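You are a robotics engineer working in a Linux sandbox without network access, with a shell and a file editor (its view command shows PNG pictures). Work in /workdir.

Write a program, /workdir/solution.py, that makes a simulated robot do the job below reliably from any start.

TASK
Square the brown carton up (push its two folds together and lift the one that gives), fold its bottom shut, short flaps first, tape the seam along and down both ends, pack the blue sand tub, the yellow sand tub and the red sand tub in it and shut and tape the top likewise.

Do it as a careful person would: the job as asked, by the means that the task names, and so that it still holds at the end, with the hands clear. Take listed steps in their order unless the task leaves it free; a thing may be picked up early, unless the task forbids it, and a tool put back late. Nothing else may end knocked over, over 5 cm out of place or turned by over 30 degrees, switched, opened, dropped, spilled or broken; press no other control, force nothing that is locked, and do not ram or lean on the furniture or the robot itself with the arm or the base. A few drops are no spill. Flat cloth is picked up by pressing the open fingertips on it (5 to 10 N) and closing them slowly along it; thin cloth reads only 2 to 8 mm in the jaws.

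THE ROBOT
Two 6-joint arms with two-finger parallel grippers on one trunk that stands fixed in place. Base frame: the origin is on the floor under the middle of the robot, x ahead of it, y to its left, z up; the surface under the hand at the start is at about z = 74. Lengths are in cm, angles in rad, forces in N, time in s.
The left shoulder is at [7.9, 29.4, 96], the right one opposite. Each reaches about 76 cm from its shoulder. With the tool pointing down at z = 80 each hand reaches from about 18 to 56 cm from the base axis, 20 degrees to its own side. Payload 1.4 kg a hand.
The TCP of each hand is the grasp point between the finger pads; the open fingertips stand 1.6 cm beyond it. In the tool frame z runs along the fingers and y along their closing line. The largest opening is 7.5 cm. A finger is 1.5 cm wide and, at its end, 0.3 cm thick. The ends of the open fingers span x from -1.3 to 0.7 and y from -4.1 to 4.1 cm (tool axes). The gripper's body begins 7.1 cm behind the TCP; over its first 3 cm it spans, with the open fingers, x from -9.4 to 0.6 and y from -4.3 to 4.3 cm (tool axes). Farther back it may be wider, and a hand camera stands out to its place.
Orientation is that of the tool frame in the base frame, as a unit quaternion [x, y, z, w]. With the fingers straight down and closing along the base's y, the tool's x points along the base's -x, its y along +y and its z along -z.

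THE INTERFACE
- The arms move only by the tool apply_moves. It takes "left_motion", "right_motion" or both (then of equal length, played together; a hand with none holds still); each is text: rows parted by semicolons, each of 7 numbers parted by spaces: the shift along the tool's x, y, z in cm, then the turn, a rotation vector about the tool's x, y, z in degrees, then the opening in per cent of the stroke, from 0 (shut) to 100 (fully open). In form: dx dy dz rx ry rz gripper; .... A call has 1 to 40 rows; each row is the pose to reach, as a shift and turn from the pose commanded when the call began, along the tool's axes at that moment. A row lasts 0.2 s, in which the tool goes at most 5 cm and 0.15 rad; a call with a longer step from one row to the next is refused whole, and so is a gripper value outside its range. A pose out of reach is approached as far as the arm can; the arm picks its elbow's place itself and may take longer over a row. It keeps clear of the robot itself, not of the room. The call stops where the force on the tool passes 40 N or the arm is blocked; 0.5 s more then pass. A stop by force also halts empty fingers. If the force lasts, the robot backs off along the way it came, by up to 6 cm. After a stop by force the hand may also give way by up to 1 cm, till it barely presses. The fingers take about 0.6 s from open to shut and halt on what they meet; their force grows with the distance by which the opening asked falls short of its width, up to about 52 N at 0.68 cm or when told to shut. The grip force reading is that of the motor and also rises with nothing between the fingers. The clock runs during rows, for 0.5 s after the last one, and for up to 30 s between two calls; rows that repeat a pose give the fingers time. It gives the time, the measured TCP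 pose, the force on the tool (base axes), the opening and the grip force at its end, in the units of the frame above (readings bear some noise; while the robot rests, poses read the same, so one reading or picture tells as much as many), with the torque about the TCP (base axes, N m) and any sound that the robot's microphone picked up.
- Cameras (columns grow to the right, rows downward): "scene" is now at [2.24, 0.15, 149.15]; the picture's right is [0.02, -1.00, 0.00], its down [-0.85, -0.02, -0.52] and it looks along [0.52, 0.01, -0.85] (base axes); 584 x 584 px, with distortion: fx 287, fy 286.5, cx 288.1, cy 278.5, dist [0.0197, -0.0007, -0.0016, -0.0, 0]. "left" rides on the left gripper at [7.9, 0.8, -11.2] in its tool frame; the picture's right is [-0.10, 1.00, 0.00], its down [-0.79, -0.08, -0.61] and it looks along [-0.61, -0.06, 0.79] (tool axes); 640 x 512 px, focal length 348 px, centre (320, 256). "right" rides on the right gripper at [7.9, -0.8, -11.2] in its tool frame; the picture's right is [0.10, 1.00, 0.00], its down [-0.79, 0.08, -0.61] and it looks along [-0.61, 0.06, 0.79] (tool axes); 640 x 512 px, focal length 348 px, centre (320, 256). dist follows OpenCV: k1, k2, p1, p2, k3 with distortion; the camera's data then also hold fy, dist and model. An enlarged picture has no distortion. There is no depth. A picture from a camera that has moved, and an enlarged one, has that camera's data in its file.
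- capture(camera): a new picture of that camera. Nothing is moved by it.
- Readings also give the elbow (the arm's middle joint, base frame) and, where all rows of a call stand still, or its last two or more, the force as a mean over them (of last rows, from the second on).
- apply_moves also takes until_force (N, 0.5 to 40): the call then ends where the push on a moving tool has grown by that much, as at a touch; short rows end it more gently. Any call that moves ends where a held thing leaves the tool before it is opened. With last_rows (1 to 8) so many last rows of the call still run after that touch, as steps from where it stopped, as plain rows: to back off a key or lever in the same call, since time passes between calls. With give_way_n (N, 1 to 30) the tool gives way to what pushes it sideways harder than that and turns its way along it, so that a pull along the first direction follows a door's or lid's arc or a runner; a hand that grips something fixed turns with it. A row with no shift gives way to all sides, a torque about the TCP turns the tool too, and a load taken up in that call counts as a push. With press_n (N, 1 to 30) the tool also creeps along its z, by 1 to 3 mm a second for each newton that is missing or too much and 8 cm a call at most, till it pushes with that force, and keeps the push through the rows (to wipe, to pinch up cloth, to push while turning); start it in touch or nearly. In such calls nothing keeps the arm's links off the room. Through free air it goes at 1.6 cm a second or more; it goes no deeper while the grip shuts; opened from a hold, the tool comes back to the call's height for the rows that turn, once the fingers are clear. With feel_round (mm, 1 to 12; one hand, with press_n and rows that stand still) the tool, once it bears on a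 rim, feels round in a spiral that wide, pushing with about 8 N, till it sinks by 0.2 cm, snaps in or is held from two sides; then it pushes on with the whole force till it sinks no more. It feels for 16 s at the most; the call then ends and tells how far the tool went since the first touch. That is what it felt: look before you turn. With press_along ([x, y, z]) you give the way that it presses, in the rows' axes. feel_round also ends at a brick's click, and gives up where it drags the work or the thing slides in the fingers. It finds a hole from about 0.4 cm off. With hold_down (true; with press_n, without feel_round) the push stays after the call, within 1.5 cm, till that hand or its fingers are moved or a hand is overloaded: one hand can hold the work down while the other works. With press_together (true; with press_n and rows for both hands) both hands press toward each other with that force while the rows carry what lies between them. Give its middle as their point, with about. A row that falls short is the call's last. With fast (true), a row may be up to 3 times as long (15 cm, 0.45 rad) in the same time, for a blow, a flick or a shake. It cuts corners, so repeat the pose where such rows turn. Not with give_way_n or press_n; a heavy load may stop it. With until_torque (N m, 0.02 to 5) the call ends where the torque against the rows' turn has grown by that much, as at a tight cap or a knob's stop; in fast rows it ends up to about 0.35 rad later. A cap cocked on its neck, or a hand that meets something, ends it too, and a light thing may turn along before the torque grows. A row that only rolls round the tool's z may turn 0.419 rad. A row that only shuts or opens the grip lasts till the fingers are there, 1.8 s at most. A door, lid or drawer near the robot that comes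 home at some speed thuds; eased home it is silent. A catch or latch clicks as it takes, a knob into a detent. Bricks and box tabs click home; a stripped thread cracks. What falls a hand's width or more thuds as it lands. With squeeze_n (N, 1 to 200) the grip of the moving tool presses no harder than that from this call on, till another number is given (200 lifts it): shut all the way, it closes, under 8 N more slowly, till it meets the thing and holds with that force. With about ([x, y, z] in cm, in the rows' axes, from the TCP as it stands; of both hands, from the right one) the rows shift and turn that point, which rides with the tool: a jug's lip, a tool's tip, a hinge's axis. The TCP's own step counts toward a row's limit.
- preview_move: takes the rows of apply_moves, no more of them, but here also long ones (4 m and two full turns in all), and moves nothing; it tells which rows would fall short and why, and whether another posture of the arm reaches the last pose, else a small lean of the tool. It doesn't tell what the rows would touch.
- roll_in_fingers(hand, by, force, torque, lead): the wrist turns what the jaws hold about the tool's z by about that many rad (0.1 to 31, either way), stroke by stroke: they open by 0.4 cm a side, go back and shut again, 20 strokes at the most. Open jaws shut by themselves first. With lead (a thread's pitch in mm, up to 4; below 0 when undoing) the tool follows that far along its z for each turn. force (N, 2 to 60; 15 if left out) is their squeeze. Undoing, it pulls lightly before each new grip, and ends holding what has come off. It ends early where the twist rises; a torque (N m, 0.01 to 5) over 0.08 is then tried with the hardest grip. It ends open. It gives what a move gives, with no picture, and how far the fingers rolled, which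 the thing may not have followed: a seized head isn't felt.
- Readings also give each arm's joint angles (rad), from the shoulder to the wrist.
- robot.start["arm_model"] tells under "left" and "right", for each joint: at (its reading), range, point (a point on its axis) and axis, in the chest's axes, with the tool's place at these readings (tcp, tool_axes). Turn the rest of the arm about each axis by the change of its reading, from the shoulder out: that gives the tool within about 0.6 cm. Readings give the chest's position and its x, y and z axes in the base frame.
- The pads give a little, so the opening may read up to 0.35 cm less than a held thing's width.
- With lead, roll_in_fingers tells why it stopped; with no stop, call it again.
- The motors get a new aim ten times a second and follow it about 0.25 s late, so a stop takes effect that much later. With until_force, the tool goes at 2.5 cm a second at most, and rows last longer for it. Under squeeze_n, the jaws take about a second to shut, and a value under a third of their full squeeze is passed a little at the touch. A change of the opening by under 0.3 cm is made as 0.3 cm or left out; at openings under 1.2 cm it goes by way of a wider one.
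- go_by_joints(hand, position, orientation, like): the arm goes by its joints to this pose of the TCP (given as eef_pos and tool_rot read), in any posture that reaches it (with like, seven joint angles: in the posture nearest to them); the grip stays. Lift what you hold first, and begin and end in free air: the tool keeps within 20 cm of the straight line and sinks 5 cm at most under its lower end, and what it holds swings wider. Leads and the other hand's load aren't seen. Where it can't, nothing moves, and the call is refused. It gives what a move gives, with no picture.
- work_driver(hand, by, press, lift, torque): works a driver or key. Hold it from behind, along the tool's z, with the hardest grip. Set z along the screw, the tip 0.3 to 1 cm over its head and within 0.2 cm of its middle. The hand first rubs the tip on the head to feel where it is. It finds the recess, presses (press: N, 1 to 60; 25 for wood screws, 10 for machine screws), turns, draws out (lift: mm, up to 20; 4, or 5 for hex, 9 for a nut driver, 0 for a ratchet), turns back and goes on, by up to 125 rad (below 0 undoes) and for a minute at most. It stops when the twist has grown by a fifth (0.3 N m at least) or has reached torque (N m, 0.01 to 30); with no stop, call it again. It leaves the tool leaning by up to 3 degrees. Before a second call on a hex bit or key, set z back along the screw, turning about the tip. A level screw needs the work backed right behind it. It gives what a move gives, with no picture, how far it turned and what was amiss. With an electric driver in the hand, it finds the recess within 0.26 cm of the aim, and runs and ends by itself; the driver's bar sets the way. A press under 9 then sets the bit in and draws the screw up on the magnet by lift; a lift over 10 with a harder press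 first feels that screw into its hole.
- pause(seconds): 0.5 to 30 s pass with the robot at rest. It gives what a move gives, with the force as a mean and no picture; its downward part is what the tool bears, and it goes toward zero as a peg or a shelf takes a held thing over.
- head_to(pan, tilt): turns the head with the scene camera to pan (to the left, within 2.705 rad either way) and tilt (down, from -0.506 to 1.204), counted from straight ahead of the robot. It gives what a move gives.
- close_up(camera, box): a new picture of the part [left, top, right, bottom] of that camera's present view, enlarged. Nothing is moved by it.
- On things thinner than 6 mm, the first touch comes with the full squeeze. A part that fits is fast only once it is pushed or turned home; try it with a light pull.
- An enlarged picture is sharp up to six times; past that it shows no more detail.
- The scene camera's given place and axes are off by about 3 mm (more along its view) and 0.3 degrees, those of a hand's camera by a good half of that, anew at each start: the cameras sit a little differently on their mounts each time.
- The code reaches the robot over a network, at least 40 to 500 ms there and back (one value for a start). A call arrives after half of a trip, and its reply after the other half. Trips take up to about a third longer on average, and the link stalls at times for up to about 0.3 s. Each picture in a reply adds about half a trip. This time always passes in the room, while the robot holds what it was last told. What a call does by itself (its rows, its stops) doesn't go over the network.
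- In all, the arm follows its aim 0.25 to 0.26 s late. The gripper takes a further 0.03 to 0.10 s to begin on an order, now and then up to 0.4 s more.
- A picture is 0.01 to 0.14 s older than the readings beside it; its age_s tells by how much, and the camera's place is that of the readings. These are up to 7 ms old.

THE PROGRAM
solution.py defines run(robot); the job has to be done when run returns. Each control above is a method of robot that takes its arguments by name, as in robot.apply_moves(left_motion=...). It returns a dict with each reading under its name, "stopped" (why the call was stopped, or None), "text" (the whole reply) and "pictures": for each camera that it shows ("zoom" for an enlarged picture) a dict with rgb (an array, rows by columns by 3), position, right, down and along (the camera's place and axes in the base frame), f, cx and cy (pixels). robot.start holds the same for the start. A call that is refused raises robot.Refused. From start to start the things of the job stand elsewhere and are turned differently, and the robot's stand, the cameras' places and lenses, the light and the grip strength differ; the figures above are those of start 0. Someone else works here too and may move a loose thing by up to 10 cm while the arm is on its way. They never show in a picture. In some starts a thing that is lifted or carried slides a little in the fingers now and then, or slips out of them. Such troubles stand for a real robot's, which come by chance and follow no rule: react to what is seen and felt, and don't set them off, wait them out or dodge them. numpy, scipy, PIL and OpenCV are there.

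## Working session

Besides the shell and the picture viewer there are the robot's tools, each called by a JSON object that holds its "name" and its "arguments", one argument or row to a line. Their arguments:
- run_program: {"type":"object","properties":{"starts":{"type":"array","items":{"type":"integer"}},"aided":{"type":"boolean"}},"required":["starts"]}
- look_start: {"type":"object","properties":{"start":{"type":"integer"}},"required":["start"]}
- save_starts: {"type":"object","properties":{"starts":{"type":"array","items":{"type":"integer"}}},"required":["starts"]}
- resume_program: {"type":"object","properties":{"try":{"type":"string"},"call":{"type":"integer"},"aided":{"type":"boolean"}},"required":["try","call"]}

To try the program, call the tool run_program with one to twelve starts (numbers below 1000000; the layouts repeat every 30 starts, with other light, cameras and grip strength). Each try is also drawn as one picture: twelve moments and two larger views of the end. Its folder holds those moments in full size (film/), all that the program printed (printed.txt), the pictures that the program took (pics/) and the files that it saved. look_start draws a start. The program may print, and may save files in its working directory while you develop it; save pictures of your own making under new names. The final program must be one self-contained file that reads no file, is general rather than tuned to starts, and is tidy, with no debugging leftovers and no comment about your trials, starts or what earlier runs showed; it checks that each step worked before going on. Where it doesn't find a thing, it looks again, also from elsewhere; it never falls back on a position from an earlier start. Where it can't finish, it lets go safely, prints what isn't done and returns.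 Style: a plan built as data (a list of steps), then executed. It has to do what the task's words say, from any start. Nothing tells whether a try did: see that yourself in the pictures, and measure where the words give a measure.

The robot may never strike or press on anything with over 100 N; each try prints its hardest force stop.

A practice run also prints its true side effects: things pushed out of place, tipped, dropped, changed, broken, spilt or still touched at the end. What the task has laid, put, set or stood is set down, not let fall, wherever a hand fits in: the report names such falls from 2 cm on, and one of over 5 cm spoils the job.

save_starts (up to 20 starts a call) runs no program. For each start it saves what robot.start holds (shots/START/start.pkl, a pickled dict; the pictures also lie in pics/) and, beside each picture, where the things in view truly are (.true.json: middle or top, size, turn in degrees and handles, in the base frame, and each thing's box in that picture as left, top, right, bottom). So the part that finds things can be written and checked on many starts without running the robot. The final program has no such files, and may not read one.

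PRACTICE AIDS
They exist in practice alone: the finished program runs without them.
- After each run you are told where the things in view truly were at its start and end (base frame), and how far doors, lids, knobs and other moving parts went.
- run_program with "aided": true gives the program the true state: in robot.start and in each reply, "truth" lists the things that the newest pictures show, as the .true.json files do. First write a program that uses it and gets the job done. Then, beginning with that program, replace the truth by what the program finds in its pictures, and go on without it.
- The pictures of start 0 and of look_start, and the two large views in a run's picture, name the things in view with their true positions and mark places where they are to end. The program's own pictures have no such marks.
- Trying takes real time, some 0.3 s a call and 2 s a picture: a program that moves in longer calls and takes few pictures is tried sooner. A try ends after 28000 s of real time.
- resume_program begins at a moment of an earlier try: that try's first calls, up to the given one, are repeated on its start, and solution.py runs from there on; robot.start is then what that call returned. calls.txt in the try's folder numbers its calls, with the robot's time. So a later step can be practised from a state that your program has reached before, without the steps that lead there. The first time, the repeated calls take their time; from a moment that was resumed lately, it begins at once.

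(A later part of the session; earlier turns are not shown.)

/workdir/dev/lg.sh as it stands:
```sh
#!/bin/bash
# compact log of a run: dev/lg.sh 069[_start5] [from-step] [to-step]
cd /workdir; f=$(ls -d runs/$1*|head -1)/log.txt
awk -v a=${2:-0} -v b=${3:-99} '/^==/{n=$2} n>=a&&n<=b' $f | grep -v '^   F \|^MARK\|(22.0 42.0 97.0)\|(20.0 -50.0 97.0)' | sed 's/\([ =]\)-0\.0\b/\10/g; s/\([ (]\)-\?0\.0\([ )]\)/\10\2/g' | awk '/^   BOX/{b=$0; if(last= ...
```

{"name": "run_program", "arguments": {
  "starts": [17,25,14,0,12,20,22,9],
  "aided": true
}}

```text
start 17: the program ran to its end; ended at 573 s after 245 calls; force stops 0; side effects: none; picture: runs/081_start17/film.png
truly, at the start (base frame, cm): blue sand tub middle [49.8, 7.0, 76.5], turned -88.0 degrees; brown carton inside top [49.9, -22.3, 81.8], turned -105.0 degrees; yellow sand tub middle [55.7, -0.9, 76.5], turned -51.0 degrees; red sand tub middle [58.8, 8.5, 76.5], turned -81.0 degrees; brown carton left bottom flap middle [47.0, -17.9, 74.8], turned to 0.0 degrees (shut 90.0, open 0.0); brown carton front bottom flap middle [45.7, -21.2, 74.2], turned to 0.0 degrees (shut 90.0, open 0.0); brown carton back bottom flap middle [41.7, -35.6, 75.1], turned to 0.0 degrees (shut 90.0, open 0.0); brown carton left wall middle [55.2, -20.1, 74.8], turned to 2.0 degrees (shut 90.0, open 0.0); brown carton back wall middle [50.3, -38.0, 75.1], turned to 178.0 degrees (shut 90.0, open 0.0); folded yellow t-shirt middle [56.8, 30.8, 77.1], turned -89.0 degrees; folded yellow t-shirt middle [57.9, 30.1, 75.0], turned -91.0 degrees; order tray middle [55.2, 4.0, 74.6], turned -69.0 degrees; brown carton left top flap middle [63.3, -22.3, 74.8], turned to 0.0 degrees (shut 90.0, open 0.0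); brown carton front top flap middle [62.8, -25.8, 74.2], turned to 0.0 degrees (shut 90.0, open 0.0)
truly, at the end (base frame, cm): brown carton middle [59.5, -21.3, 74.2], turned -92.0 degrees; blue sand tub middle [49.9, 8.0, 76.5], turned -91.0 degrees; brown carton inside top [55.0, -21.2, 81.8], turned -92.0 degrees; yellow sand tub middle [56.0, 0.5, 76.5], turned -51.0 degrees; red sand tub middle [59.0, 9.2, 76.5], turned -84.0 degrees; brown carton right bottom flap middle [50.4, -39.5, 74.4], turned to 0.0 degrees (shut 90.0, open 0.0); brown carton back bottom flap middle [50.1, -36.0, 75.1], turned to 0.4 degrees (shut 90.0, open 0.0); folded yellow t-shirt middle [56.8, 30.8, 77.1], turned -89.0 degrees; folded yellow t-shirt middle [57.9, 30.1, 75.0], turned -91.0 degrees
truly, parts that move: brown carton left bottom flap turns from 90 (shut) to 0 (open) degrees: 0 at the start, -1.2 to 0.3 on the way, -1.2 at the end; brown carton front bottom flap turns from 90 (shut) to 0 (open) degrees: 0 at the start, -0.1 to 0.1 on the way, 0 at the end; brown carton back bottom flap turns from 90 (shut) to 0 (open) degrees: 0 at the start, 0 to 0.4 on the way, 0.4 at the end; brown carton left wall turns from 90 (shut) to 0 (open) degrees: 2 at the start, 2 to 2 on the way, 2 at the end; brown carton back wall turns from 90 (shut) to 0 (open) degrees: 178 at the start, 178 to 178 on the way, 178 at the end; brown carton left top flap turns from 90 (shut) to 0 (open) degrees: 0 at the start, 0 to 0 on the way, 0 at the end; brown carton front top flap turns from 90 (shut) to 0 (open) degrees: 0 at the start, 0 to 0.2 on the way, 0.2 at the end; brown carton right bottom flap turns from 90 (shut) to 0 (open) degrees: -0 at the start, -0 to -0 on the way, 0 at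 the end
Trouble with "slide the flat carton into reach": a move was stopped: stopped in row 1 (left hand): the arm was blocked (hand on something outside); the commanded pose is now the measured one.
Trouble with "square the carton": the flat carton slid from under the left finger.
Trouble with "square the carton": the flat carton slid from under the left finger.
Trouble with "square the carton": a move was stopped: stopped in row 3 (left hand): the arm was blocked (hand on something outside); the commanded pose is now the measured one.

start 25: the program ran to its end; ended at 679 s after 349 calls; force stops 2, the hardest at 40 N; side effects: none; picture: runs/081_start25/film.png
truly, at the start (base frame, cm): brown carton middle [46.5, -6.0, 74.2], turned -90.0 degrees; blue sand tub middle [44.5, 23.7, 76.5], turned -109.0 degrees; brown carton inside top [42.0, -6.0, 81.8], turned -90.0 degrees; yellow sand tub middle [47.3, 14.3, 76.5], turned -71.0 degrees; red sand tub middle [53.5, 22.0, 76.5], turned -102.0 degrees; brown carton front bottom flap middle [37.6, -6.0, 74.2], turned to 0.0 degrees (shut 90.0, open 0.0); brown carton left bottom flap middle [38.0, -2.5, 74.8], turned to 0.0 degrees (shut 90.0, open 0.0); brown carton back bottom flap middle [37.6, -21.0, 75.1], turned to 0.0 degrees (shut 90.0, open 0.0); brown carton left wall middle [46.5, -2.5, 74.8], turned to 2.0 degrees (shut 90.0, open 0.0); order tray middle [48.5, 19.0, 74.6], turned -90.0 degrees; brown carton back wall middle [46.5, -21.0, 75.1], turned to 178.0 degrees (shut 90.0, open 0.0); brown carton left top flap middle [55.0, -2.5, 74.8], turned to 0.0 degrees (shut 90.0, open 0.0); brown carton front top flap middle [55.4, -6.0, 74.2], turned to 0.0 degrees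 (shut 90.0, open 0.0); brown carton back top flap middle [55.4, -21.0, 75.1], turned to 0.0 degrees (shut 90.0, open 0.0); folded yellow t-shirt middle [46.8, 45.8, 77.1], turned -89.0 degrees; folded yellow t-shirt middle [47.9, 45.1, 75.0], turned -91.0 degrees
truly, at the end (base frame, cm): brown carton middle [41.2, -20.3, 86.6], turned -47.0 degrees; blue sand tub middle [44.5, 23.7, 76.5], turned -109.0 degrees; yellow sand tub middle [47.3, 14.9, 76.5], turned -71.0 degrees; red sand tub middle [53.5, 22.0, 76.5], turned -102.0 degrees; folded yellow t-shirt middle [46.8, 45.8, 77.1], turned -89.0 degrees; folded yellow t-shirt middle [47.9, 45.1, 75.0], turned -91.0 degrees; tea towel middle [47.8, -64.0, 75.8], its own corners [[36.3, -64.6, 74.1], [45.6, -68.7, 74.1], [61.1, -66.2, 74.1], [46.4, -66.8, 79.5]], 20% lying open; brown carton front bottom flap middle [43.3, -18.4, 94.2], turned to 49.7 degrees (shut 90.0, open 0.0); red tape gun middle [50.6, -42.9, 76.9], turned 59.0 degrees; brown carton front top flap middle [41.2, -20.3, 77.8], turned to 0.6 degrees (shut 90.0, open 0.0); order tray middle [48.5, 19.0, 74.6], turned -90.0 degrees; brown carton right bottom flap middle [52.0, -20.6, 91.3], turned to 91.0 degrees (shut 90.0, open 0.0)
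truly, parts that move: brown carton front bottom flap turns from 90 (shut) to 0 (open) degrees: 0 at the start, -35 to 81.7 on the way, 49.7 at the end; brown carton left bottom flap turns from 90 (shut) to 0 (open) degrees: 0 at the start, 0 to 144.6 on the way, 88.1 at the end; brown carton back bottom flap turns from 90 (shut) to 0 (open) degrees: 0 at the start, -20.1 to 81.8 on the way, 49.7 at the end; brown carton left wall turns from 90 (shut) to 0 (open) degrees: 2 at the start, 2 to 135 on the way, 88.5 at the end; brown carton back wall turns from 90 (shut) to 0 (open) degrees: 178 at the start, 45 to 178 on the way, 91.5 at the end; brown carton left top flap turns from 90 (shut) to 0 (open) degrees: 0 at the start, 0 to 0 on the way, 0 at the end; brown carton front top flap turns from 90 (shut) to 0 (open) degrees: 0 at the start, -1.2 to 3.4 on the way, 0.6 at the end; brown carton back top flap turns from 90 (shut) to 0 (open) degrees: 0 at the start, 0 to 4.7 on the way, 1 at the end
Trouble with "tape the bottom": a move was stopped: stopped in row 1 (left hand): the arm was blocked (hand on something outside); the commanded pose is now the measured one.
Trouble with "tape the bottom": a move was stopped: stopped in row 4 (right hand): the force on the tool passed its limit at 40 N (the readings are from after the stop); the commanded pose is now the measured one.
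Trouble with "tape the bottom": a move was stopped: stopped in row 1 (left hand): the arm was blocked (hand on something outside); the commanded pose is now the measured one.
While recovering: a move was stopped: stopped in row 2 (right hand): the force on the tool passed its limit at 40 N (the readings are from after the stop); the commanded pose is now the measured one

start 14: the program ran to its end; ended at 1268 s after 627 calls; force stops 0; side effects: none; picture: runs/081_start14/film.png
truly, at the start (base frame, cm): blue sand tub middle [49.5, 3.7, 76.5], turned -109.0 degrees; brown carton inside top [47.0, -26.0, 81.8], turned -90.0 degrees; yellow sand tub middle [52.3, -5.7, 76.5], turned -71.0 degrees; red sand tub middle [58.5, 2.0, 76.5], turned -102.0 degrees; brown carton front bottom flap middle [42.6, -26.0, 74.2], turned to 0.0 degrees (shut 90.0, open 0.0); brown carton back bottom flap middle [42.6, -41.0, 75.1], turned to 0.0 degrees (shut 90.0, open 0.0); brown carton left bottom flap middle [43.0, -22.5, 74.8], turned to 0.0 degrees (shut 90.0, open 0.0); brown carton back wall middle [51.5, -41.0, 75.1], turned to 178.0 degrees (shut 90.0, open 0.0); brown carton left wall middle [51.5, -22.5, 74.8], turned to 2.0 degrees (shut 90.0, open 0.0); folded yellow t-shirt middle [51.8, 25.8, 77.1], turned -89.0 degrees; brown carton front top flap middle [60.4, -26.0, 74.2], turned to 0.0 degrees (shut 90.0, open 0.0); brown carton left top flap middle [60.0, -22.5, 74.8], turned to 0.0 degrees (shut 90.0, open 0.0); brown carton back top flap middle [60.4, -41.0, 75.1], turned to 0.0 degrees (shut 90.0, open 0.0); folded yellow t-shirt middle [52.9, 25.1, 75.0], turned -91.0 degrees; order tray middle [53.5, -1.0, 74.6], turned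 -90.0 degrees; red tape gun middle [56.0, -64.0, 76.9], turned 5.0 degrees
truly, at the end (base frame, cm): blue sand tub middle [47.8, -26.0, 76.4], turned 67.0 degrees; yellow sand tub middle [42.6, -21.6, 76.8], turned 46.0 degrees; red sand tub middle [50.2, -31.5, 76.8], turned -171.0 degrees; brown carton back wall middle [41.6, -31.5, 79.2], turned to 91.1 degrees (shut 90.0, open 0.0); brown carton back top flap middle [44.6, -29.1, 84.3], turned to 90.2 degrees (shut 90.0, open 0.0); brown carton right top flap middle [52.1, -32.3, 83.9], turned to 89.9 degrees (shut 90.0, open 0.0); brown carton left top flap middle [42.9, -20.8, 83.9], turned to 89.9 degrees (shut 90.0, open 0.0); folded yellow t-shirt middle [51.8, 25.8, 77.1], turned -89.0 degrees; brown carton back bottom flap middle [44.6, -29.1, 74.2], turned to 90.0 degrees (shut 90.0, open 0.0); folded yellow t-shirt middle [52.9, 25.1, 75.0], turned -91.0 degrees; brown carton right wall middle [54.5, -35.3, 79.2], turned to 88.9 degrees (shut 90.0, open 0.0); brown carton front top flap middle [50.4, -24.1, 84.3], turned to 90.2 degrees (shut 90.0, open 0.0); brown carton left wall middle [40.4, -17.9, 79.2], turned to 88.9 degrees (shut 90.0, open 0.0)
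truly, parts that move: brown carton front bottom flap turns from 90 (shut) to 0 (open) degrees: 0 at the start, -35.4 to 90.3 on the way, 90 at the end; brown carton back bottom flap turns from 90 (shut) to 0 (open) degrees: 0 at the start, -19.7 to 90.3 on the way, 90 at the end; brown carton left bottom flap turns from 90 (shut) to 0 (open) degrees: 0 at the start, 0 to 144.5 on the way, 89.7 at the end; brown carton back wall turns from 90 (shut) to 0 (open) degrees: 178 at the start, 45 to 178 on the way, 91.1 at the end; brown carton left wall turns from 90 (shut) to 0 (open) degrees: 2 at the start, 2 to 135 on the way, 88.9 at the end; brown carton front top flap turns from 90 (shut) to 0 (open) degrees: 0 at the start, -23.6 to 90.3 on the way, 90.2 at the end; brown carton left top flap turns from 90 (shut) to 0 (open) degrees: 0 at the start, 0 to 124.3 on the way, 89.9 at the end; brown carton back top flap turns from 90 (shut) to 0 (open) degrees: 0 at the start, -34.3 to 90.3 on the way, 90.2 at the end
Trouble with "pack the yellow tub": a move was stopped: stopped in row 1 (right hand): the held thing left the tool; the commanded pose is now the measured one.
The carton is packed and taped.

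start 0: the program ran to its end; ended at 320 s after 157 calls; force stops 0; side effects: none; picture: runs/081_start0/film.png
truly, at the start (base frame, cm): brown carton middle [41.3, -13.9, 74.2], turned -98.0 degrees; blue sand tub middle [46.5, 21.0, 76.5], turned -107.0 degrees; brown carton inside top [36.9, -13.3, 81.8], turned -98.0 degrees; yellow sand tub middle [49.6, 11.7, 76.5], turned -69.0 degrees; red sand tub middle [55.6, 19.5, 76.5], turned -100.0 degrees; brown carton left bottom flap middle [33.4, -9.3, 74.8], turned to 0.0 degrees (shut 90.0, open 0.0); brown carton front bottom flap middle [32.5, -12.7, 74.2], turned to 0.0 degrees (shut 90.0, open 0.0); brown carton left wall middle [41.8, -10.5, 74.8], turned to 2.0 degrees (shut 90.0, open 0.0); order tray middle [50.7, 16.4, 74.6], turned -88.0 degrees; brown carton back bottom flap middle [30.5, -27.6, 75.1], turned to 0.0 degrees (shut 90.0, open 0.0); brown carton left top flap middle [50.2, -11.6, 74.8], turned to 0.0 degrees (shut 90.0, open 0.0); brown carton front top flap middle [50.1, -15.1, 74.2], turned to 0.0 degrees (shut 90.0, open 0.0); brown carton back wall middle [39.3, -28.8, 75.1], turned to 178.0 degrees (shut 90.0, open 0.0); folded yellow t-shirt middle [46.8, 40.8, 77.1], turned -89.0 degrees; folded yellow t-shirt middle [47.9, 40.1, 75.0], turned -91.0 degrees; brown carton back top flap middle [48.1, -30.0, 75.1], turned to 0.0 degrees (shut 90.0, open 0.0)
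truly, at the end (base frame, cm): brown carton middle [37.0, -16.7, 74.2], turned -76.0 degrees; blue sand tub middle [46.5, 21.0, 76.5], turned -107.0 degrees; brown carton inside top [32.6, -17.8, 81.8], turned -76.0 degrees; yellow sand tub middle [49.6, 11.7, 76.5], turned -69.0 degrees; red sand tub middle [55.6, 19.5, 76.5], turned -100.0 degrees; brown carton back bottom flap middle [32.0, -33.4, 75.1], turned to 0.4 degrees (shut 90.0, open 0.0); folded yellow t-shirt middle [46.8, 40.8, 77.1], turned -89.0 degrees; folded yellow t-shirt middle [47.9, 40.1, 75.0], turned -91.0 degrees; brown carton back wall middle [40.6, -31.2, 75.1], turned to 178.0 degrees (shut 90.0, open 0.0); brown carton front bottom flap middle [28.4, -18.8, 74.2], turned to 0.1 degrees (shut 90.0, open 0.0); red tape gun middle [51.3, -51.8, 76.9], turned -8.0 degrees; tea towel middle [47.7, -68.9, 76.1], its own corners [[36.5, -69.5, 74.1], [45.6, -73.7, 74.1], [60.5, -71.2, 74.1], [46.2, -71.6, 79.9]], 20% lying open; brown carton left bottom flap middle [27.9, -15.3, 74.8], turned to 0.2 degrees (shut 90.0, open 0.0); brown carton back top flap middle [49.2, -29.1, 75.1], turned to 0.0 degrees (shut 90.0, open 0.0)
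truly, parts that move: brown carton left bottom flap turns from 90 (shut) to 0 (open) degrees: 0 at the start, 0 to 0.3 on the way, 0.2 at the end; brown carton front bottom flap turns from 90 (shut) to 0 (open) degrees: 0 at the start, 0 to 0.1 on the way, 0.1 at the end; brown carton left wall turns from 90 (shut) to 0 (open) degrees: 2 at the start, 2 to 2 on the way, 2 at the end; brown carton back bottom flap turns from 90 (shut) to 0 (open) degrees: 0 at the start, 0 to 0.4 on the way, 0.4 at the end; brown carton left top flap turns from 90 (shut) to 0 (open) degrees: 0 at the start, 0 to 0 on the way, 0 at the end; brown carton front top flap turns from 90 (shut) to 0 (open) degrees: 0 at the start, 0 to 0 on the way, -0 at the end; brown carton back wall turns from 90 (shut) to 0 (open) degrees: 178 at the start, 178 to 178 on the way, 178 at the end; brown carton back top flap turns from 90 (shut) to 0 (open) degrees: 0 at the start, 0 to 0 on the way, 0 at the end
Trouble with "calibrate the right arm": a move was stopped: out of reach.
While recovering: a move was stopped: out of reach
Trouble with "calibrate the right arm": a move was stopped: out of reach.
While recovering: a move was stopped: out of reach
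Trouble with "calibrate the right arm": a move was stopped: out of reach.
While recovering: a move was stopped: out of reach

start 12: the program ran to its end; ended at 346 s after 158 calls; force stops 0; side effects: none; picture: runs/081_start12/film.png
truly, at the start (base frame, cm): brown carton middle [44.4, -15.5, 74.2], turned -103.0 degrees; blue sand tub middle [43.3, 20.0, 76.5], turned -103.0 degrees; brown carton inside top [40.1, -14.4, 81.8], turned -103.0 degrees; yellow sand tub middle [47.0, 10.9, 76.5], turned -66.0 degrees; red sand tub middle [52.4, 19.2, 76.5], turned -97.0 degrees; brown carton left bottom flap middle [36.9, -10.1, 74.8], turned to 0.0 degrees (shut 90.0, open 0.0); brown carton front bottom flap middle [35.8, -13.4, 74.2], turned to 0.0 degrees (shut 90.0, open 0.0); order tray middle [47.7, 15.7, 74.6], turned -85.0 degrees; brown carton left wall middle [45.2, -12.0, 74.8], turned to 2.0 degrees (shut 90.0, open 0.0); brown carton back bottom flap middle [32.4, -28.0, 75.1], turned to 0.0 degrees (shut 90.0, open 0.0); folded yellow t-shirt middle [46.8, 40.8, 77.1], turned -89.0 degrees; brown carton back wall middle [41.0, -30.1, 75.1], turned to 178.0 degrees (shut 90.0, open 0.0); folded yellow t-shirt middle [47.9, 40.1, 75.0], turned -91.0 degrees; brown carton left top flap middle [53.5, -14.0, 74.8], turned to 0.0 degrees (shut 90.0, open 0.0); brown carton front top flap middle [53.1, -17.5, 74.2], turned to 0.0 degrees (shut 90.0, open 0.0); brown carton back top flap middle [49.7, -32.1, 75.1], turned to 0.0 degrees (shut 90.0, open 0.0)
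truly, at the end (base frame, cm): brown carton middle [44.7, -16.0, 74.2], turned -105.0 degrees; blue sand tub middle [43.3, 20.0, 76.5], turned -103.0 degrees; brown carton inside top [40.4, -14.9, 81.8], turned -105.0 degrees; yellow sand tub middle [47.0, 10.9, 76.5], turned -66.0 degrees; red sand tub middle [52.4, 19.2, 76.5], turned -97.0 degrees; folded yellow t-shirt middle [46.8, 40.8, 77.1], turned -89.0 degrees; brown carton right bottom flap middle [31.8, -31.7, 74.4], turned to 0.0 degrees (shut 90.0, open 0.0); folded yellow t-shirt middle [47.9, 40.1, 75.0], turned -91.0 degrees; brown carton back bottom flap middle [32.3, -28.2, 75.1], turned to 0.3 degrees (shut 90.0, open 0.0); brown carton right wall middle [40.0, -33.9, 74.4], turned to 2.0 degrees (shut 90.0, open 0.0); brown carton back wall middle [40.9, -30.5, 75.1], turned to 178.0 degrees (shut 90.0, open 0.0); brown carton right top flap middle [48.2, -36.1, 74.4], turned to -0.0 degrees (shut 90.0, open 0.0); tea towel middle [47.7, -68.9, 76.1], its own corners [[36.5, -69.5, 74.1], [45.6, -73.7, 74.1], [60.5, -71.2, 74.1], [46.2, -71.6, 79.9]], 20% lying open; brown carton back top flap middle [49.5, -32.8, 75.1], turned to 0.0 degrees (shut 90.0, open 0.0); order tray middle [47.7, 15.7, 74.6], turned -85.0 degrees
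truly, parts that move: brown carton left bottom flap turns from 90 (shut) to 0 (open) degrees: 0 at the start, 0 to 0.3 on the way, 0.3 at the end; brown carton front bottom flap turns from 90 (shut) to 0 (open) degrees: 0 at the start, 0 to 0.1 on the way, 0.1 at the end; brown carton left wall turns from 90 (shut) to 0 (open) degrees: 2 at the start, 2 to 2 on the way, 2 at the end; brown carton back bottom flap turns from 90 (shut) to 0 (open) degrees: 0 at the start, 0 to 0.3 on the way, 0.3 at the end; brown carton back wall turns from 90 (shut) to 0 (open) degrees: 178 at the start, 178 to 178 on the way, 178 at the end; brown carton left top flap turns from 90 (shut) to 0 (open) degrees: 0 at the start, 0 to 0 on the way, 0 at the end; brown carton front top flap turns from 90 (shut) to 0 (open) degrees: 0 at the start, 0 to 0 on the way, -0 at the end; brown carton back top flap turns from 90 (shut) to 0 (open) degrees: 0 at the start, 0 to 0 on the way, 0 at the end
Trouble with "calibrate the right arm": a move was stopped: out of reach.
While recovering: a move was stopped: out of reach
Trouble with "calibrate the right arm": a move was stopped: out of reach.
While recovering: a move was stopped: out of reach
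Trouble with "calibrate the right arm": a move was stopped: out of reach.
While recovering: a move was stopped: out of reach

start 20: the program ran to its end; ended at 718 s after 367 calls; force stops 0; side effects: none; picture: runs/081_start20/film.png
truly, at the start (base frame, cm): brown carton middle [52.1, -20.2, 74.2], turned -73.0 degrees; blue sand tub middle [49.9, 13.5, 76.5], turned -109.0 degrees; brown carton inside top [47.9, -21.5, 81.8], turned -73.0 degrees; yellow sand tub middle [52.6, 4.1, 76.5], turned -72.0 degrees; red sand tub middle [58.8, 11.7, 76.5], turned -103.0 degrees; brown carton left bottom flap middle [43.0, -19.4, 74.8], turned to 0.0 degrees (shut 90.0, open 0.0); brown carton front bottom flap middle [43.7, -22.8, 74.2], turned to 0.0 degrees (shut 90.0, open 0.0); brown carton left wall middle [51.1, -16.8, 74.8], turned to 2.0 degrees (shut 90.0, open 0.0); brown carton back bottom flap middle [48.1, -37.2, 75.1], turned to 0.0 degrees (shut 90.0, open 0.0); brown carton left top flap middle [59.2, -14.3, 74.8], turned to 0.0 degrees (shut 90.0, open 0.0); brown carton back wall middle [56.6, -34.5, 75.1], turned to 178.0 degrees (shut 90.0, open 0.0); brown carton front top flap middle [60.6, -17.6, 74.2], turned to 0.0 degrees (shut 90.0, open 0.0); brown carton back top flap middle [65.1, -31.9, 75.1], turned to 0.0 degrees (shut 90.0, open 0.0); folded yellow t-shirt middle [56.8, 35.8, 77.1], turned -89.0 degrees; order tray middle [53.8, 8.7, 74.6], turned -91.0 degrees; folded yellow t-shirt middle [57.9, 35.1, 75.0], turned -91.0 degrees
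truly, at the end (base frame, cm): brown carton middle [45.1, -25.1, 86.6], turned -49.0 degrees; blue sand tub middle [49.9, 13.5, 76.5], turned -109.0 degrees; yellow sand tub middle [52.6, 4.1, 76.5], turned -72.0 degrees; red sand tub middle [58.8, 11.7, 76.5], turned -103.0 degrees; brown carton front bottom flap middle [47.3, -23.2, 94.2], turned to 50.0 degrees (shut 90.0, open 0.0); brown carton front top flap middle [45.2, -25.1, 77.8], turned to 1.0 degrees (shut 90.0, open 0.0); red tape gun middle [53.5, -45.3, 76.9], turned 55.0 degrees; folded yellow t-shirt middle [56.8, 35.8, 77.1], turned -89.0 degrees; brown carton right bottom flap middle [56.0, -25.7, 91.3], turned to 90.4 degrees (shut 90.0, open 0.0); folded yellow t-shirt middle [57.9, 35.1, 75.0], turned -91.0 degrees; brown carton left bottom flap middle [46.1, -14.7, 91.4], turned to 88.2 degrees (shut 90.0, open 0.0); brown carton right wall middle [58.4, -28.6, 86.6], turned to 88.3 degrees (shut 90.0, open 0.0)
truly, parts that move: brown carton left bottom flap turns from 90 (shut) to 0 (open) degrees: 0 at the start, 0 to 144.2 on the way, 88.2 at the end; brown carton front bottom flap turns from 90 (shut) to 0 (open) degrees: 0 at the start, -35 to 80.7 on the way, 50 at the end; brown carton left wall turns from 90 (shut) to 0 (open) degrees: 2 at the start, 2 to 135 on the way, 88.3 at the end; brown carton back bottom flap turns from 90 (shut) to 0 (open) degrees: 0 at the start, -20 to 81.8 on the way, 50.1 at the end; brown carton left top flap turns from 90 (shut) to 0 (open) degrees: 0 at the start, 0 to 0 on the way, 0 at the end; brown carton back wall turns from 90 (shut) to 0 (open) degrees: 178 at the start, 45 to 178 on the way, 91.7 at the end; brown carton front top flap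 turns from 90 (shut) to 0 (open) degrees: 0 at the start, -1.8 to 4.6 on the way, 1 at the end; brown carton back top flap turns from 90 (shut) to 0 (open) degrees: 0 at the start, 0 to 7.5 on the way, 0.9 at the end
Trouble with "tape the bottom": a move was stopped: stopped in row 2 (left hand): the arm was blocked (hand on something outside); the commanded pose is now the measured one.
Trouble with "tape the bottom": a move was stopped: stopped in row 2 (left hand): the arm was blocked (hand on something outside); the commanded pose is now the measured one.
Trouble with "tape the bottom": a move was stopped: stopped in row 2 (left hand): the arm was blocked (hand on something outside); the commanded pose is now the measured one.

start 22: the program ran to its end; ended at 1273 s after 630 calls; force stops 0; side effects: none; picture: runs/081_start22/film.png
truly, at the start (base frame, cm): brown carton middle [47.8, -11.4, 74.2], turned -76.0 degrees; blue sand tub middle [46.9, 18.2, 76.5], turned -111.0 degrees; brown carton inside top [43.5, -12.4, 81.8], turned -76.0 degrees; yellow sand tub middle [49.4, 8.7, 76.5], turned -73.0 degrees; red sand tub middle [55.8, 16.2, 76.5], turned -104.0 degrees; brown carton left bottom flap middle [38.8, -9.9, 74.8], turned to 0.0 degrees (shut 90.0, open 0.0); brown carton front bottom flap middle [39.2, -13.5, 74.2], turned to 0.0 degrees (shut 90.0, open 0.0); brown carton left wall middle [47.0, -8.0, 74.8], turned to 2.0 degrees (shut 90.0, open 0.0); brown carton back bottom flap middle [42.7, -28.0, 75.1], turned to 0.0 degrees (shut 90.0, open 0.0); folded yellow t-shirt middle [51.8, 40.8, 77.1], turned -89.0 degrees; folded yellow t-shirt middle [52.9, 40.1, 75.0], turned -91.0 degrees; brown carton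 back wall middle [51.4, -25.9, 75.1], turned to 178.0 degrees (shut 90.0, open 0.0); brown carton left top flap middle [55.3, -6.0, 74.8], turned to 0.0 degrees (shut 90.0, open 0.0); brown carton front top flap middle [56.5, -9.3, 74.2], turned to 0.0 degrees (shut 90.0, open 0.0); brown carton back top flap middle [60.0, -23.8, 75.1], turned to 0.0 degrees (shut 90.0, open 0.0); order tray middle [50.7, 13.3, 74.6], turned -92.0 degrees
truly, at the end (base frame, cm): brown carton middle [53.2, -17.0, 79.2], turned -50.0 degrees; red sand tub middle [50.9, -27.5, 76.8], turned 171.0 degrees; folded yellow t-shirt middle [51.8, 40.8, 77.1], turned -89.0 degrees; brown carton back wall middle [41.6, -27.1, 79.2], turned to 91.1 degrees (shut 90.0, open 0.0); brown carton back top flap middle [44.6, -24.6, 84.3], turned to 90.2 degrees (shut 90.0, open 0.0); folded yellow t-shirt middle [52.9, 40.1, 75.0], turned -91.0 degrees; brown carton right top flap middle [52.1, -27.7, 83.9], turned to 90.0 degrees (shut 90.0, open 0.0); brown carton back bottom flap middle [44.6, -24.6, 74.2], turned to 90.0 degrees (shut 90.0, open 0.0); brown carton left top flap middle [42.7, -16.4, 83.9], turned to 90.0 degrees (shut 90.0, open 0.0); red tape gun middle [55.0, -51.1, 76.9], turned -14.0 degrees; tea towel middle [52.7, -68.9, 76.1], its own corners [[41.5, -69.5, 74.1], [50.6, -73.7, 74.1], [65.5, -71.2, 74.1], [51.2, -71.6, 79.9]], 20% lying open; brown carton right wall middle [54.6, -30.6, 79.2], turned to 88.9 degrees (shut 90.0, open 0.0)
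truly, parts that move: brown carton left bottom flap turns from 90 (shut) to 0 (open) degrees: 0 at the start, 0 to 145.3 on the way, 89.7 at the end; brown carton front bottom flap turns from 90 (shut) to 0 (open) degrees: 0 at the start, -35.3 to 90.3 on the way, 90 at the end; brown carton left wall turns from 90 (shut) to 0 (open) degrees: 2 at the start, 2 to 135 on the way, 88.9 at the end; brown carton back bottom flap turns from 90 (shut) to 0 (open) degrees: 0 at the start, -19.2 to 90.3 on the way, 90 at the end; brown carton back wall turns from 90 (shut) to 0 (open) degrees: 178 at the start, 45 to 178 on the way, 91.1 at the end; brown carton left top flap turns from 90 (shut) to 0 (open) degrees: 0 at the start, 0 to 127.9 on the way, 90 at the end; brown carton front top flap turns from 90 (shut) to 0 (open) degrees: 0 at the start, -23.2 to 90.3 on the way, 90.3 at the end; brown carton back top flap turns from 90 (shut) to 0 (open) degrees: 0 at the start, -34.3 to 90.3 on the way, 90.2 at the end
Trouble with "pack the red tub": the red tub has been moved.
The carton is packed and taped.

start 9: the program ran to its end; ended at 800 s after 350 calls; force stops 1, the hardest at 40 N; side effects: none; picture: runs/081_start9/film.png
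truly, at the start (base frame, cm): brown carton middle [46.4, -23.1, 74.2], turned -98.0 degrees; blue sand tub middle [49.4, 8.3, 76.5], turned -108.0 degrees; brown carton inside top [42.0, -22.4, 81.8], turned -98.0 degrees; yellow sand tub middle [52.3, -1.1, 76.5], turned -70.0 degrees; red sand tub middle [58.4, 6.8, 76.5], turned -101.0 degrees; brown carton left bottom flap middle [38.5, -18.3, 74.8], turned to 0.0 degrees (shut 90.0, open 0.0); brown carton front bottom flap middle [37.6, -21.8, 74.2], turned to 0.0 degrees (shut 90.0, open 0.0); brown carton left wall middle [46.9, -19.6, 74.8], turned to 2.0 degrees (shut 90.0, open 0.0); brown carton back bottom flap middle [35.4, -36.6, 75.1], turned to 0.0 degrees (shut 90.0, open 0.0); brown carton back wall middle [44.2, -37.9, 75.1], turned to 178.0 degrees (shut 90.0, open 0.0); brown carton left top flap middle [55.3, -20.8, 74.8], turned to 0.0 degrees (shut 90.0, open 0.0); brown carton front top flap middle [55.2, -24.4, 74.2], turned to 0.0 degrees (shut 90.0, open 0.0); folded yellow t-shirt middle [51.8, 30.8, 77.1], turned -89.0 degrees; brown carton back top flap middle [53.0, -39.2, 75.1], turned to 0.0 degrees (shut 90.0, open 0.0); folded yellow t-shirt middle [52.9, 30.1, 75.0], turned -91.0 degrees; order tray middle [53.5, 3.7, 74.6], turned -89.0 degrees
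truly, at the end (base frame, cm): brown carton middle [42.0, -25.0, 86.6], turned -47.0 degrees; blue sand tub middle [49.4, 8.3, 76.5], turned -108.0 degrees; yellow sand tub middle [52.3, -0.3, 76.5], turned -70.0 degrees; red sand tub middle [58.4, 6.8, 76.5], turned -101.0 degrees; brown carton front bottom flap middle [44.0, -23.0, 94.2], turned to 48.9 degrees (shut 90.0, open 0.0); brown carton front top flap middle [42.0, -24.9, 77.8], turned to 0.5 degrees (shut 90.0, open 0.0); folded yellow t-shirt middle [51.8, 30.8, 77.1], turned -89.0 degrees; red tape gun middle [51.8, -48.5, 76.9], turned 53.0 degrees; folded yellow t-shirt middle [52.9, 30.1, 75.0], turned -91.0 degrees; brown carton right bottom flap middle [52.9, -25.2, 91.3], turned to 90.0 degrees (shut 90.0, open 0.0); brown carton left bottom flap middle [42.6, -14.7, 91.4], turned to 88.9 degrees (shut 90.0, open 0.0); brown carton left wall middle [40.1, -11.8, 86.6], turned to 87.4 degrees (shut 90.0, open 0.0)
truly, parts that move: brown carton left bottom flap turns from 90 (shut) to 0 (open) degrees: 0 at the start, 0 to 145.7 on the way, 88.9 at the end; brown carton front bottom flap turns from 90 (shut) to 0 (open) degrees: 0 at the start, -34.7 to 80 on the way, 48.9 at the end; brown carton left wall turns from 90 (shut) to 0 (open) degrees: 2 at the start, 2 to 135 on the way, 87.4 at the end; brown carton back bottom flap turns from 90 (shut) to 0 (open) degrees: 0 at the start, -18.5 to 80.7 on the way, 49.1 at the end; brown carton back wall turns from 90 (shut) to 0 (open) degrees: 178 at the start, 45 to 178 on the way, 92.6 at the end; brown carton left top flap turns from 90 (shut) to 0 (open) degrees: 0 at the start, 0 to 0 on the way, 0 at the end; brown carton front top flap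 turns from 90 (shut) to 0 (open) degrees: 0 at the start, -2.1 to 3.9 on the way, 0.5 at the end; brown carton back top flap turns from 90 (shut) to 0 (open) degrees: 0 at the start, 0 to 5.3 on the way, 1 at the end
Trouble with "tape the bottom": a move was stopped: stopped in row 2 (left hand): the arm was blocked (hand on something outside); the commanded pose is now the measured one.
Trouble with "tape the bottom": a move was stopped: stopped in row 4 (right hand): the force on the tool passed its limit at 40 N (the readings are from after the stop); the commanded pose is now the measured one.
Trouble with "tape the bottom": a move was stopped: stopped in row 2 (left hand): the arm was blocked (hand on something outside); the commanded pose is now the measured one.
```

```bash
cd /workdir && for s in 17 25 20 9 14 22; do echo "== $s"; grep -h -B1 'blocked\|passed its limit' runs/081_start$s/log.txt | grep -v '^TROUBLE\|^--\|RECOVER' | sed 's/the arm was blocked.*/BLOCKED/; s/the force on the tool passed.*/FORCE/' | cut -c1-200; done; for s in 14 22; do grep -h -B1 'F(.*-1[02].0)' runs/081_start$s/log.txt | cut -c1-150 | grep -v '^--' | grep '^t[0-9]* l'; done
```

```text
== 17
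   F l miss (-0.2 -0.1 0.1) extra (0.4 0.2 0.0) r miss (-0.3 0.3 -0.3) extra (2.2 1.1 0.0)
t251 l (53.5 -13.5 74.9) e(0.0 -0.7 0.5) F(1.2 0.9 -7.0)lag(-2.2 3.9 -5.6) w0.0 r (55.1 -33.3 75.2) e(-1.7 -2.0 0.6) F(1.4 0.4 -7.0)lag(-0.2 2.4 -2.9) w0.0 stopped in row 1 (left hand): BLOCKED
t310 l (45.8 -23.2 74.7) e(-0.1 0.0 0.4) F(0.7 0.0 -7.0)lag(-2.2 3.0 -5.7) w0.0 
t312 l (45.8 -23.2 74.7) e(-0.0 0.1 -0.1) F(1.0 0.0 -10.0)lag(-3.5 4.8 -7.8) w0.0 stopped in row 1 (left hand): BLOCKED
t314 l (45.8 -23.2 74.7) e(-0.4 0.7 -0.5) F(1.0 0.0 -10.0)lag(-3.2 4.2 -7.6) w0.0 stopped in row 3 (left hand): BLOCKED
t427 l (46.2 -22.1 74.7) e(0.0 -0.1 0.0) F(0.7 -0.0 -7.0)lag(-2.3 3.1 -5.3) w0.0 
t429 l (46.2 -22.1 74.7) e(0.3 -0.2 0.2) F(1.0 -0.0 -10.0)lag(-4.0 5.1 -8.0) w0.0 stopped in row 1 (left hand): BLOCKED
t542 l (46.1 -22.0 74.3) e(0.2 -0.2 0.3) F(0.7 -0.0 -7.0)lag(-2.5 3.2 -5.5) w0.0 
t543 l (46.1 -22.0 74.3) e(0.4 -0.5 0.4) F(1.0 -0.0 -10.0)lag(-4.1 5.4 -8.1) w0.0 stopped in row 1 (left hand): BLOCKED
t546 l (46.1 -22.0 74.3) e(0.4 0.0 0.6) F(1.0 -0.0 -10.0)lag(-4.1 4.9 -8.4) w0.0 stopped in row 3 (left hand): BLOCKED
t548 l (46.1 -22.0 74.3) e(0.2 0.4 -0.1) F(1.0 -0.0 -10.0)lag(-3.9 4.5 -7.8) w0.0 stopped in row 3 (left hand): BLOCKED
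== 25
t575 l (45.1 -11.8 93.8) e(-0.1 0.1 0.1) F(0.0 0.0 -9.0)lag(-2.5 2.6 -5.5) w4.0 
t577 l (45.1 -11.8 92.1) e(1.5 -1.3 3.1) F(-0.0 -0.0 -12.0)lag(-5.6 5.9 -10.8) w3.0 stopped in row 1 (left hand): BLOCKED
   HAND gun [11 10 11 11 11 11 11 10 10] (0.0 0.1 0.0 0.0 0.0 0.0 0.0 -0.1 -0.1)
t615 r (49.9 -49.5 76.6) e(-1.4 -1.4 -0.5) w6.0 stopped in row 4 (right hand): FORCE
t652 l (45.0 -11.8 93.8) e(-0.3 0.2 -0.4) F(0.0 0.0 -9.0)lag(-2.2 2.5 -5.0) w4.1 
t654 l (45.0 -11.8 92.1) e(1.4 -1.4 3.1) F(-0.0 -0.0 -12.0)lag(-5.5 6.0 -10.7) w3.0 stopped in row 1 (left hand): BLOCKED
   F r miss (0.2 0.6 -0.0) extra (0.0 0.0 -0.0)
t670 r (49.7 -50.1 76.3) e(-0.6 -0.1 -0.1) w4.6 stopped in row 2 (right hand): FORCE
== 20
t576 l (48.5 -17.3 93.8) e(0.0 -0.0 0.3) F(0.0 0.0 -9.0)lag(-2.2 2.5 -6.0) w4.0 
t578 l (48.5 -17.3 92.1) e(1.0 -1.3 3.5) F(-0.0 -0.0 -12.0)lag(-4.7 5.4 -11.6) w3.0 stopped in row 2 (left hand): BLOCKED
t630 l (48.4 -17.1 93.8) e(-0.0 0.2 -0.2) F(0.0 0.0 -9.0)lag(-2.2 2.3 -5.5) w4.0 
t632 l (48.4 -17.1 92.1) e(1.4 -1.4 3.3) F(-0.0 -0.0 -12.0)lag(-5.1 5.6 -11.4) w3.0 stopped in row 2 (left hand): BLOCKED
t687 l (48.4 -17.2 93.8) e(-0.1 0.1 -0.3) F(0.0 0.0 -9.0)lag(-2.1 2.4 -5.4) w4.1 
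t689 l (48.4 -17.2 92.1) e(1.2 -1.3 3.3) F(-0.0 -0.0 -12.0)lag(-4.9 5.5 -11.4) w3.0 stopped in row 2 (left hand): BLOCKED
== 9
t662 l (44.8 -17.7 93.8) e(-0.1 0.0 0.0) F(0.0 0.0 -9.0)lag(-2.2 2.6 -5.6) w4.1 
t664 l (44.8 -17.7 92.1) e(1.1 -1.6 3.1) F(-0.0 -0.0 -12.0)lag(-4.9 6.0 -11.0) w3.0 stopped in row 2 (left hand): BLOCKED
   HAND gun [10 10 10 10 10  9  9  8  8] (0.5 0.5 0.5 0.5 0.5 0.4 0.4 0.4 0.4)
t716 r (48.7 -55.1 76.6) e(-1.6 -1.2 -0.6) w6.0 stopped in row 4 (right hand): FORCE
t766 l (44.9 -17.4 93.8) e(0.1 0.3 -0.4) F(0.0 0.0 -9.0)lag(-2.4 2.4 -5.2) w4.1 
t768 l (44.9 -17.4 92.1) e(1.6 -1.6 3.1) F(-0.0 -0.0 -12.0)lag(-5.4 6.1 -10.9) w3.0 stopped in row 2 (left hand): BLOCKED
== 14
== 22
t251 l (40.8 -26.1 74.9) e(-0.1 -0.1 -0.2) F(0.7 0.0 -7.0)lag(-1.6 3.1 -5.3) w0.0 
t252 l (40.8 -26.1 74.9) e(-0.2 -0.1 -0.3) F(1.0 0.0 -10.0)lag(-2.4 4.6 -7.5) w0.0 
t568 l (44.8 -22.1 93.8) e(-0.0 -0.2 0.4) F(0.0 0.0 -9.0)lag(-1.8 2.6 -6.2) w4.1 
t569 l (44.8 -22.1 92.1) e(-0.2 -0.1 0.4) F(-0.0 -0.0 -12.0)lag(-2.9 4.3 -9.1) w3.0 
t598 l (48.0 -16.3 92.7) e(0.0 0.1 -0.4) F(0.0 0.0 -8.0)lag(-1.3 1.7 -5.8) w0.0 
t599 l (48.0 -16.3 92.7) e(-0.0 0.2 -0.6) F(-0.0 -0.0 -12.0)lag(-2.2 2.7 -8.7) w0.0 
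t1158 l (44.8 -23.4 86.5) e(0.2 0.2 0.2) F(0.0 0.0 -9.0)lag(-2.2 2.6 -5.8) w4.1 
t1159 l (44.8 -23.4 84.8) e(0.1 0.2 0.2) F(-0.0 -0.0 -12.0)lag(-3.5 4.4 -8.5) w3.0 
t1190 l (48.7 -17.6 85.3) e(0.1 0.1 -0.4) F(0.0 0.0 -8.0)lag(-1.5 1.8 -5.7) w0.0 
t1191 l (48.7 -17.6 85.3) e(-0.0 0.2 -0.5) F(-0.0 -0.0 -12.0)lag(-2.5 3.0 -8.7) w0.0 
t248 l (40.6 -15.4 74.8) e(-0.2 -0.0 -0.2) F(0.7 0.0 -7.0)lag(-1.9 3.0 -4.4) w0.0 
t249 l (40.6 -15.4 74.8) e(-0.2 0.0 -0.3) F(1.0 0.0 -10.0)lag(-2.9 4.4 -6.0) w0.0 
t559 l (44.8 -17.0 93.8) e(0.0 -0.0 0.0) F(0.0 0.0 -9.0)lag(-2.1 2.6 -5.7) w4.0 
t560 l (44.8 -17.0 92.1) e(-0.0 -0.1 0.2) F(-0.0 -0.0 -12.0)lag(-3.6 4.4 -8.5) w3.0 
t590 l (48.0 -11.5 92.6) e(0.0 0.1 -0.3) F(0.0 0.0 -8.0)lag(-1.4 1.7 -5.7) w0.0 
t590 l (48.0 -11.5 92.6) e(0.1 0.2 -0.5) F(-0.0 -0.0 -12.0)lag(-2.4 2.6 -8.3) w0.0 
t1163 l (44.8 -18.6 86.5) e(-0.1 0.1 0.1) F(0.0 0.0 -9.0)lag(-2.2 2.8 -5.5) w4.0 
t1164 l (44.8 -18.6 84.8) e(-0.3 0.1 0.2) F(-0.0 -0.0 -12.0)lag(-3.5 4.7 -8.2) w3.0 
t1194 l (48.0 -13.0 85.2) e(0.1 0.1 -0.3) F(0.0 0.0 -8.0)lag(-1.7 1.9 -5.6) w0.0 
t1195 l (48.0 -13.0 85.2) e(-0.1 0.1 -0.5) F(-0.0 -0.0 -12.0)lag(-2.7 3.1 -8.2) w0.0 
```

```bash
cd /workdir && W=330 dev/lg.sh 081_start0 2 2 | head -30; W=330 dev/lg.sh 081_start12 2 2 | head -20
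```

```text
== 2 calibrate the right arm
t113 r (48.0 -12.0 91.0) e(-0.2 -0.2 0) w7.5 
t118 r (43.0 -11.0 96.0) e(0 -0.2 -0.2) w7.5 
t124 r (44.0 -11.0 90.0) e(0 0.0 0.1) w7.5 
t131 r (44.0 -11.0 97.0) e(-0.2 0 0.1) w7.5 
t137 r (55.0 -14.0 89.0) e(0 0.0 0.1) w7.5 
t142 r (52.0 -21.0 89.0) e(-0.1 -0.1 -0.5) w7.5 
t147 r (38.0 -13.0 99.0) e(-0.1 0 0) w7.5 
t153 r (37.0 -31.0 95.0) e(0 0.3 0) w7.5 
   CAL right [-0.4 -0.8  0.5  1.7  0.6 -4.4] [ 1.68  0.01 -1.06 -0.07 -0.04 -0.09] 0.0:0.04 0.1:0.20 0.2:0.06 1.0:0.15 1.1:0.23 1.2:0.10 2.0:0.09 3.0:0.03 3.1:0.10 3.2:0.07 4.0:0.16 4.1:0.09 4.2:0.08 5.0:0.09 5.1:0.06 5.2:0.07 6.0:0.04 7.0:0.10 []
   BOX flat (42.1 -14.6 81.5 2.9 0 0.0 0 0.0) misfit 0.02 err (0.5 -0.3 0.1) yaw -0.3 skew 2
   ANG Bbf=0 Btf=0 Bw=178 fbf=0 ftf=-0 lbf=0 ltf=0 lw=2 [41.6, -14.2, 74.2] -98.0 0
t167 r (36.1 -27.8 79.3) e(0.1 0.1 0.1) w0.0 
   CONFIRM (0 0.0 0 0) misfit 0.02 gain 0.00
t171 r (36.1 -27.8 76.2) e(-1.5 -0.1 -1.1) F(0 0.0 -7.0)lag(-2.2 -0.2 -1.4) w0.0  right hand out of reach, approached as far as the arm can: row 11 (row 11: the arm would meet the robot's body; short by 0.4 cm and 0.017 rad)
TROUBLE a move was stopped: out of reach [('calibrate', 1250), ('feel', 366), ('move', 345), ('play', 426)]
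   BENT 0
   ANG Bbf=0 Btf=0 Bw=178 fbf=0 ftf=-0 lbf=0 ltf=0 lw=2 [41.6, -14.2, 74.2] -98.0 0
t172 r (34.6 -27.9 77.6) e(-0.2 0 -0.2) w0.0 
t173 r (33.5 -27.9 79.9) e(0.8 0.1 -2.5) w0.0  right hand out of reach, approached as far as the arm can: row 1 (row 1: the arm would meet the robot's body; short by 1.3 cm and 0 rad)
   RECOVER a move was stopped: out of reach
   RENEW right (0 -0.1 -0.1) 
FAILED 2 calibrate the right arm
== 2 calibrate the right arm
t185 r (48.0 -12.0 91.0) e(-0.1 -0.1 0) w7.5 
t190 r (43.0 -11.0 96.0) e(0.1 0 -0.2) w7.5 
t195 r (44.0 -11.0 90.0) e(0 -0.1 0) w7.5 
t202 r (44.0 -11.0 97.0) e(0.1 -0.1 0.1) w7.5 
t208 r (55.0 -14.0 89.0) e(-0.1 0.2 0.2) w7.5 
t214 r (52.0 -21.0 89.0) e(-0.1 0.1 -0.4) w7.5 
== 2 calibrate the right arm
t121 r (48.0 -12.0 91.0) e(0 -0.2 0) w7.5 
t127 r (43.0 -11.0 96.0) e(0.2 -0.1 -0.1) w7.5 
t132 r (44.0 -11.0 90.0) e(0.1 0 0.2) w7.5 
t140 r (44.0 -11.0 97.0) e(-0.1 0 0) w7.5 
t146 r (55.0 -14.0 89.0) e(0 0.1 0.2) w7.5 
t152 r (52.0 -21.0 89.0) e(-0.1 0 -0.3) w7.5 
t157 r (38.0 -13.0 99.0) e(0 -0.1 0) w7.5 
t164 r (37.0 -31.0 95.0) e(0.1 0.1 0) w7.5 
   CAL right [-0.5 -0.7  0.3  1.1 -0.3  1.6] [ 1.43 -0.19 -1.76 -0.09  0.07 -0.06] 0.0:0.04 0.1:0.20 0.2:0.13 1.0:0.15 1.1:0.12 1.2:0.09 2.0:0.07 3.1:0.15 3.2:0.04 4.0:0.10 4.1:0.14 4.2:0.03 5.1:0.07 5.2:0.06 6.0:0.03 7.0:0.08 []
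   BOX flat (44.9 -15.8 76.6 1.5 0 0.0 0 0.0) misfit 0.02 err (0.2 0.1 -0.1) yaw 0.4 skew 2
   ANG Bbf=0 Btf=0 Bw=178 fbf=0 ftf=-0 lbf=0 ltf=0 lw=2 [44.7, -15.9, 74.2] -104.0 0
t179 r (37.7 -28.5 79.3) e(0 0 0) w0.0 
   CONFIRM (-0.1 0 -0.2 0.7) misfit 0.02 gain 0.01
t184 r (37.7 -28.5 76.2) e(-2.5 -0.2 -2.1) F(0 0.0 -7.0)lag(-1.3 -0.1 -0.6) w0.0  right hand out of reach, approached as far as the arm can: row 16 (row 16: the arm would meet the robot's body; short by 0.4 cm and 0.017 rad)
TROUBLE a move was stopped: out of reach [('calibrate', 1250), ('feel', 366), ('move', 345), ('play', 426)]
   BENT 0
   ANG Bbf=0 Btf=0 Bw=178 fbf=0 ftf=-0 lbf=0 ltf=0 lw=2 [44.8, -16.0, 74.6] -104.0 2
t185 r (35.2 -28.6 76.6) e(-1.1 -0.2 -0.6) w0.0 
t186 r (34.2 -28.7 78.9) e(-0.1 -0.1 -2.9) w0.0  right hand out of reach, approached as far as the arm can: row 1 (row 1: the arm would meet the robot's body; short by 1.2 cm and 0 rad)
```

```bash
cd /workdir && grep -v '^   F \|ANG\|BOX' runs/079_start17/log.txt | sed 's/the arm was blocked.*/BLOCKED/' | cut -c1-170 | tail -32; tail -30 runs/079_start17/solution.py | cut -c1-200 | grep -v '^RESUME'
```

```text
   at [-1.19 -0.06 -1.66] [3.69 0.06 2.18]
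SYNC t 20.8 None [-0.05 -0.05 -0.15] ['time: 20.8']
t22 l (36.0 30.0 98.0) e(0.2 -0.2 0.0) w7.5 
t24 l (40.0 22.0 95.0) e(-0.2 0.1 -0.0) w7.5 
   at [-0.18  0.06 -0.03] [0.33 0.2  0.09]
t26 l (36.0 30.0 98.0) e(0.1 -0.1 0.1) w7.5 
t28 l (40.0 22.0 95.0) e(-0.1 0.2 -0.2) w7.5 
   at [-0.11  0.23 -0.2 ] [ 0.36 -0.02 -0.02]
t30 r (36.0 -30.0 98.0) e(0.0 0.0 -0.0) w7.5 
t32 r (40.0 -22.0 95.0) e(0.0 -0.1 -0.0) w7.5 
   at [ 0.   -0.05 -0.04] [ 0.03 -0.49 -0.11]
t34 r (36.0 -30.0 98.0) e(-0.0 0.2 -0.1) w7.5 
t36 r (40.0 -22.0 95.0) e(0.1 0.0 -0.1) w7.5 
   at [ 0.14  0.04 -0.11] [ 0.03 -0.38 -0.11]
SYNC t 37.0 None [-0.03 -0.08 -0.18] ['time: 37.0']
t39 r (36.0 -30.0 98.0) e(-0.1 0.3 0.0) w7.5 
t40 r (40.0 -22.0 95.0) e(0.0 0.0 0.1) w7.5 
   at [0.02 0.03 0.15] [-0.11 -0.27 -0.03]
t42 r (36.0 -30.0 98.0) e(0.1 0.0 0.0) w7.5 
t44 r (40.0 -22.0 95.0) e(-0.0 -0.1 0.0) w7.5 
   at [-0.   -0.13  0.05] [-0.11 -0.27 -0.03]
corrupt
t46 r (36.0 -30.0 98.0) e(-0.8 -0.5 -2.2) w7.5 
t48 r (40.0 -22.0 95.0) e(-0.8 -0.4 -1.5) w7.5 
   at [-0.83 -0.41 -1.54] [ 3.28 -0.63  1.95]
SYNC t 49.0 None [-0.06  0.    0.02] ['time: 49.0']
t51 r (36.0 -30.0 98.0) e(0.2 0.1 -0.2) w7.5 
t52 r (40.0 -22.0 95.0) e(-0.0 -0.1 -0.0) w7.5 
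   at [-0.   -0.07 -0.01] [-0.08 -0.38 -0.14]
t54 r (36.0 -30.0 98.0) e(-0.2 0.1 -0.0) w7.5 
t56 r (40.0 -22.0 95.0) e(-0.1 -0.2 -0.1) w7.5 
   at [-0.13 -0.19 -0.05] [-0.19 -0.27 -0.17]
def gun_truth(job, seam):
    t = DEV.get('fresh', {}).get('red tape gun')
    if t and not DEV.get('dry'):
        p, R = seam.arm.fk(seam.arm.q)
        c = p + R @ ((vec(-3.8, -0.95, 0) - job.grasp.place) @ job.grasp.axes)
        e = vec(*t['centre']) - c
        log('   GUN true-model s %.1f n %.1f z %.1f' % (e @ seam.s, e @ seam.n, e[2]), t.get('yaw'), t.get('tilt'))


STOP, DEV_ONCE = None, 0

def run(robot):
    job = Job(robot); rig = job.rig
    rig.blocks['things'] = Block(vec(75, 0, TABLE), 0, vec(47, 120, 8))
    for hand, arm in rig.arms.items():
        sg = 1 if hand == 'left' else -1
        A = Way(vec(40, 22 * sg, 95), lean(0, 30)); B = Way(vec(36, 30 * sg, 98), lean(10 * sg, 45))
        def there():
            rig.move(**{hand: B}); rig.move(**{hand: A})
            log('   at', np.round(arm.at() - arm.goal(), 2), np.round(np.degrees(rotvec(arm.fk(arm.q)[1] @ arm.aim[1].T)), 2))
        def sync():
            p, R = arm.command
            try:
                r = rig.read(robot.go_by_joints(hand=hand, position=p.tolist(), orientation=Rotation.from_matrix(R).as_quat().tolist(), like=np.insert(arm.q, 2, 0).tolist()))
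                log('SYNC t', r['time'], r['stopped'], np.round(arm.at() - arm.goal(), 2), [l for l in r['text'].split('\n') if not l.startswith(('left_', 'right_', 'chest', 'head', 'truth'))])
            except robot.Refused as e:
                log('REFUSED', e)
        there(); there(); sync(); there(); there()
        arm.command = (arm.command[0] + vec(1, 0.5, 1.5), arm.command[1] @ turn(X, 4)); log('corrupt')
        there(); sync(); there(); there()
```

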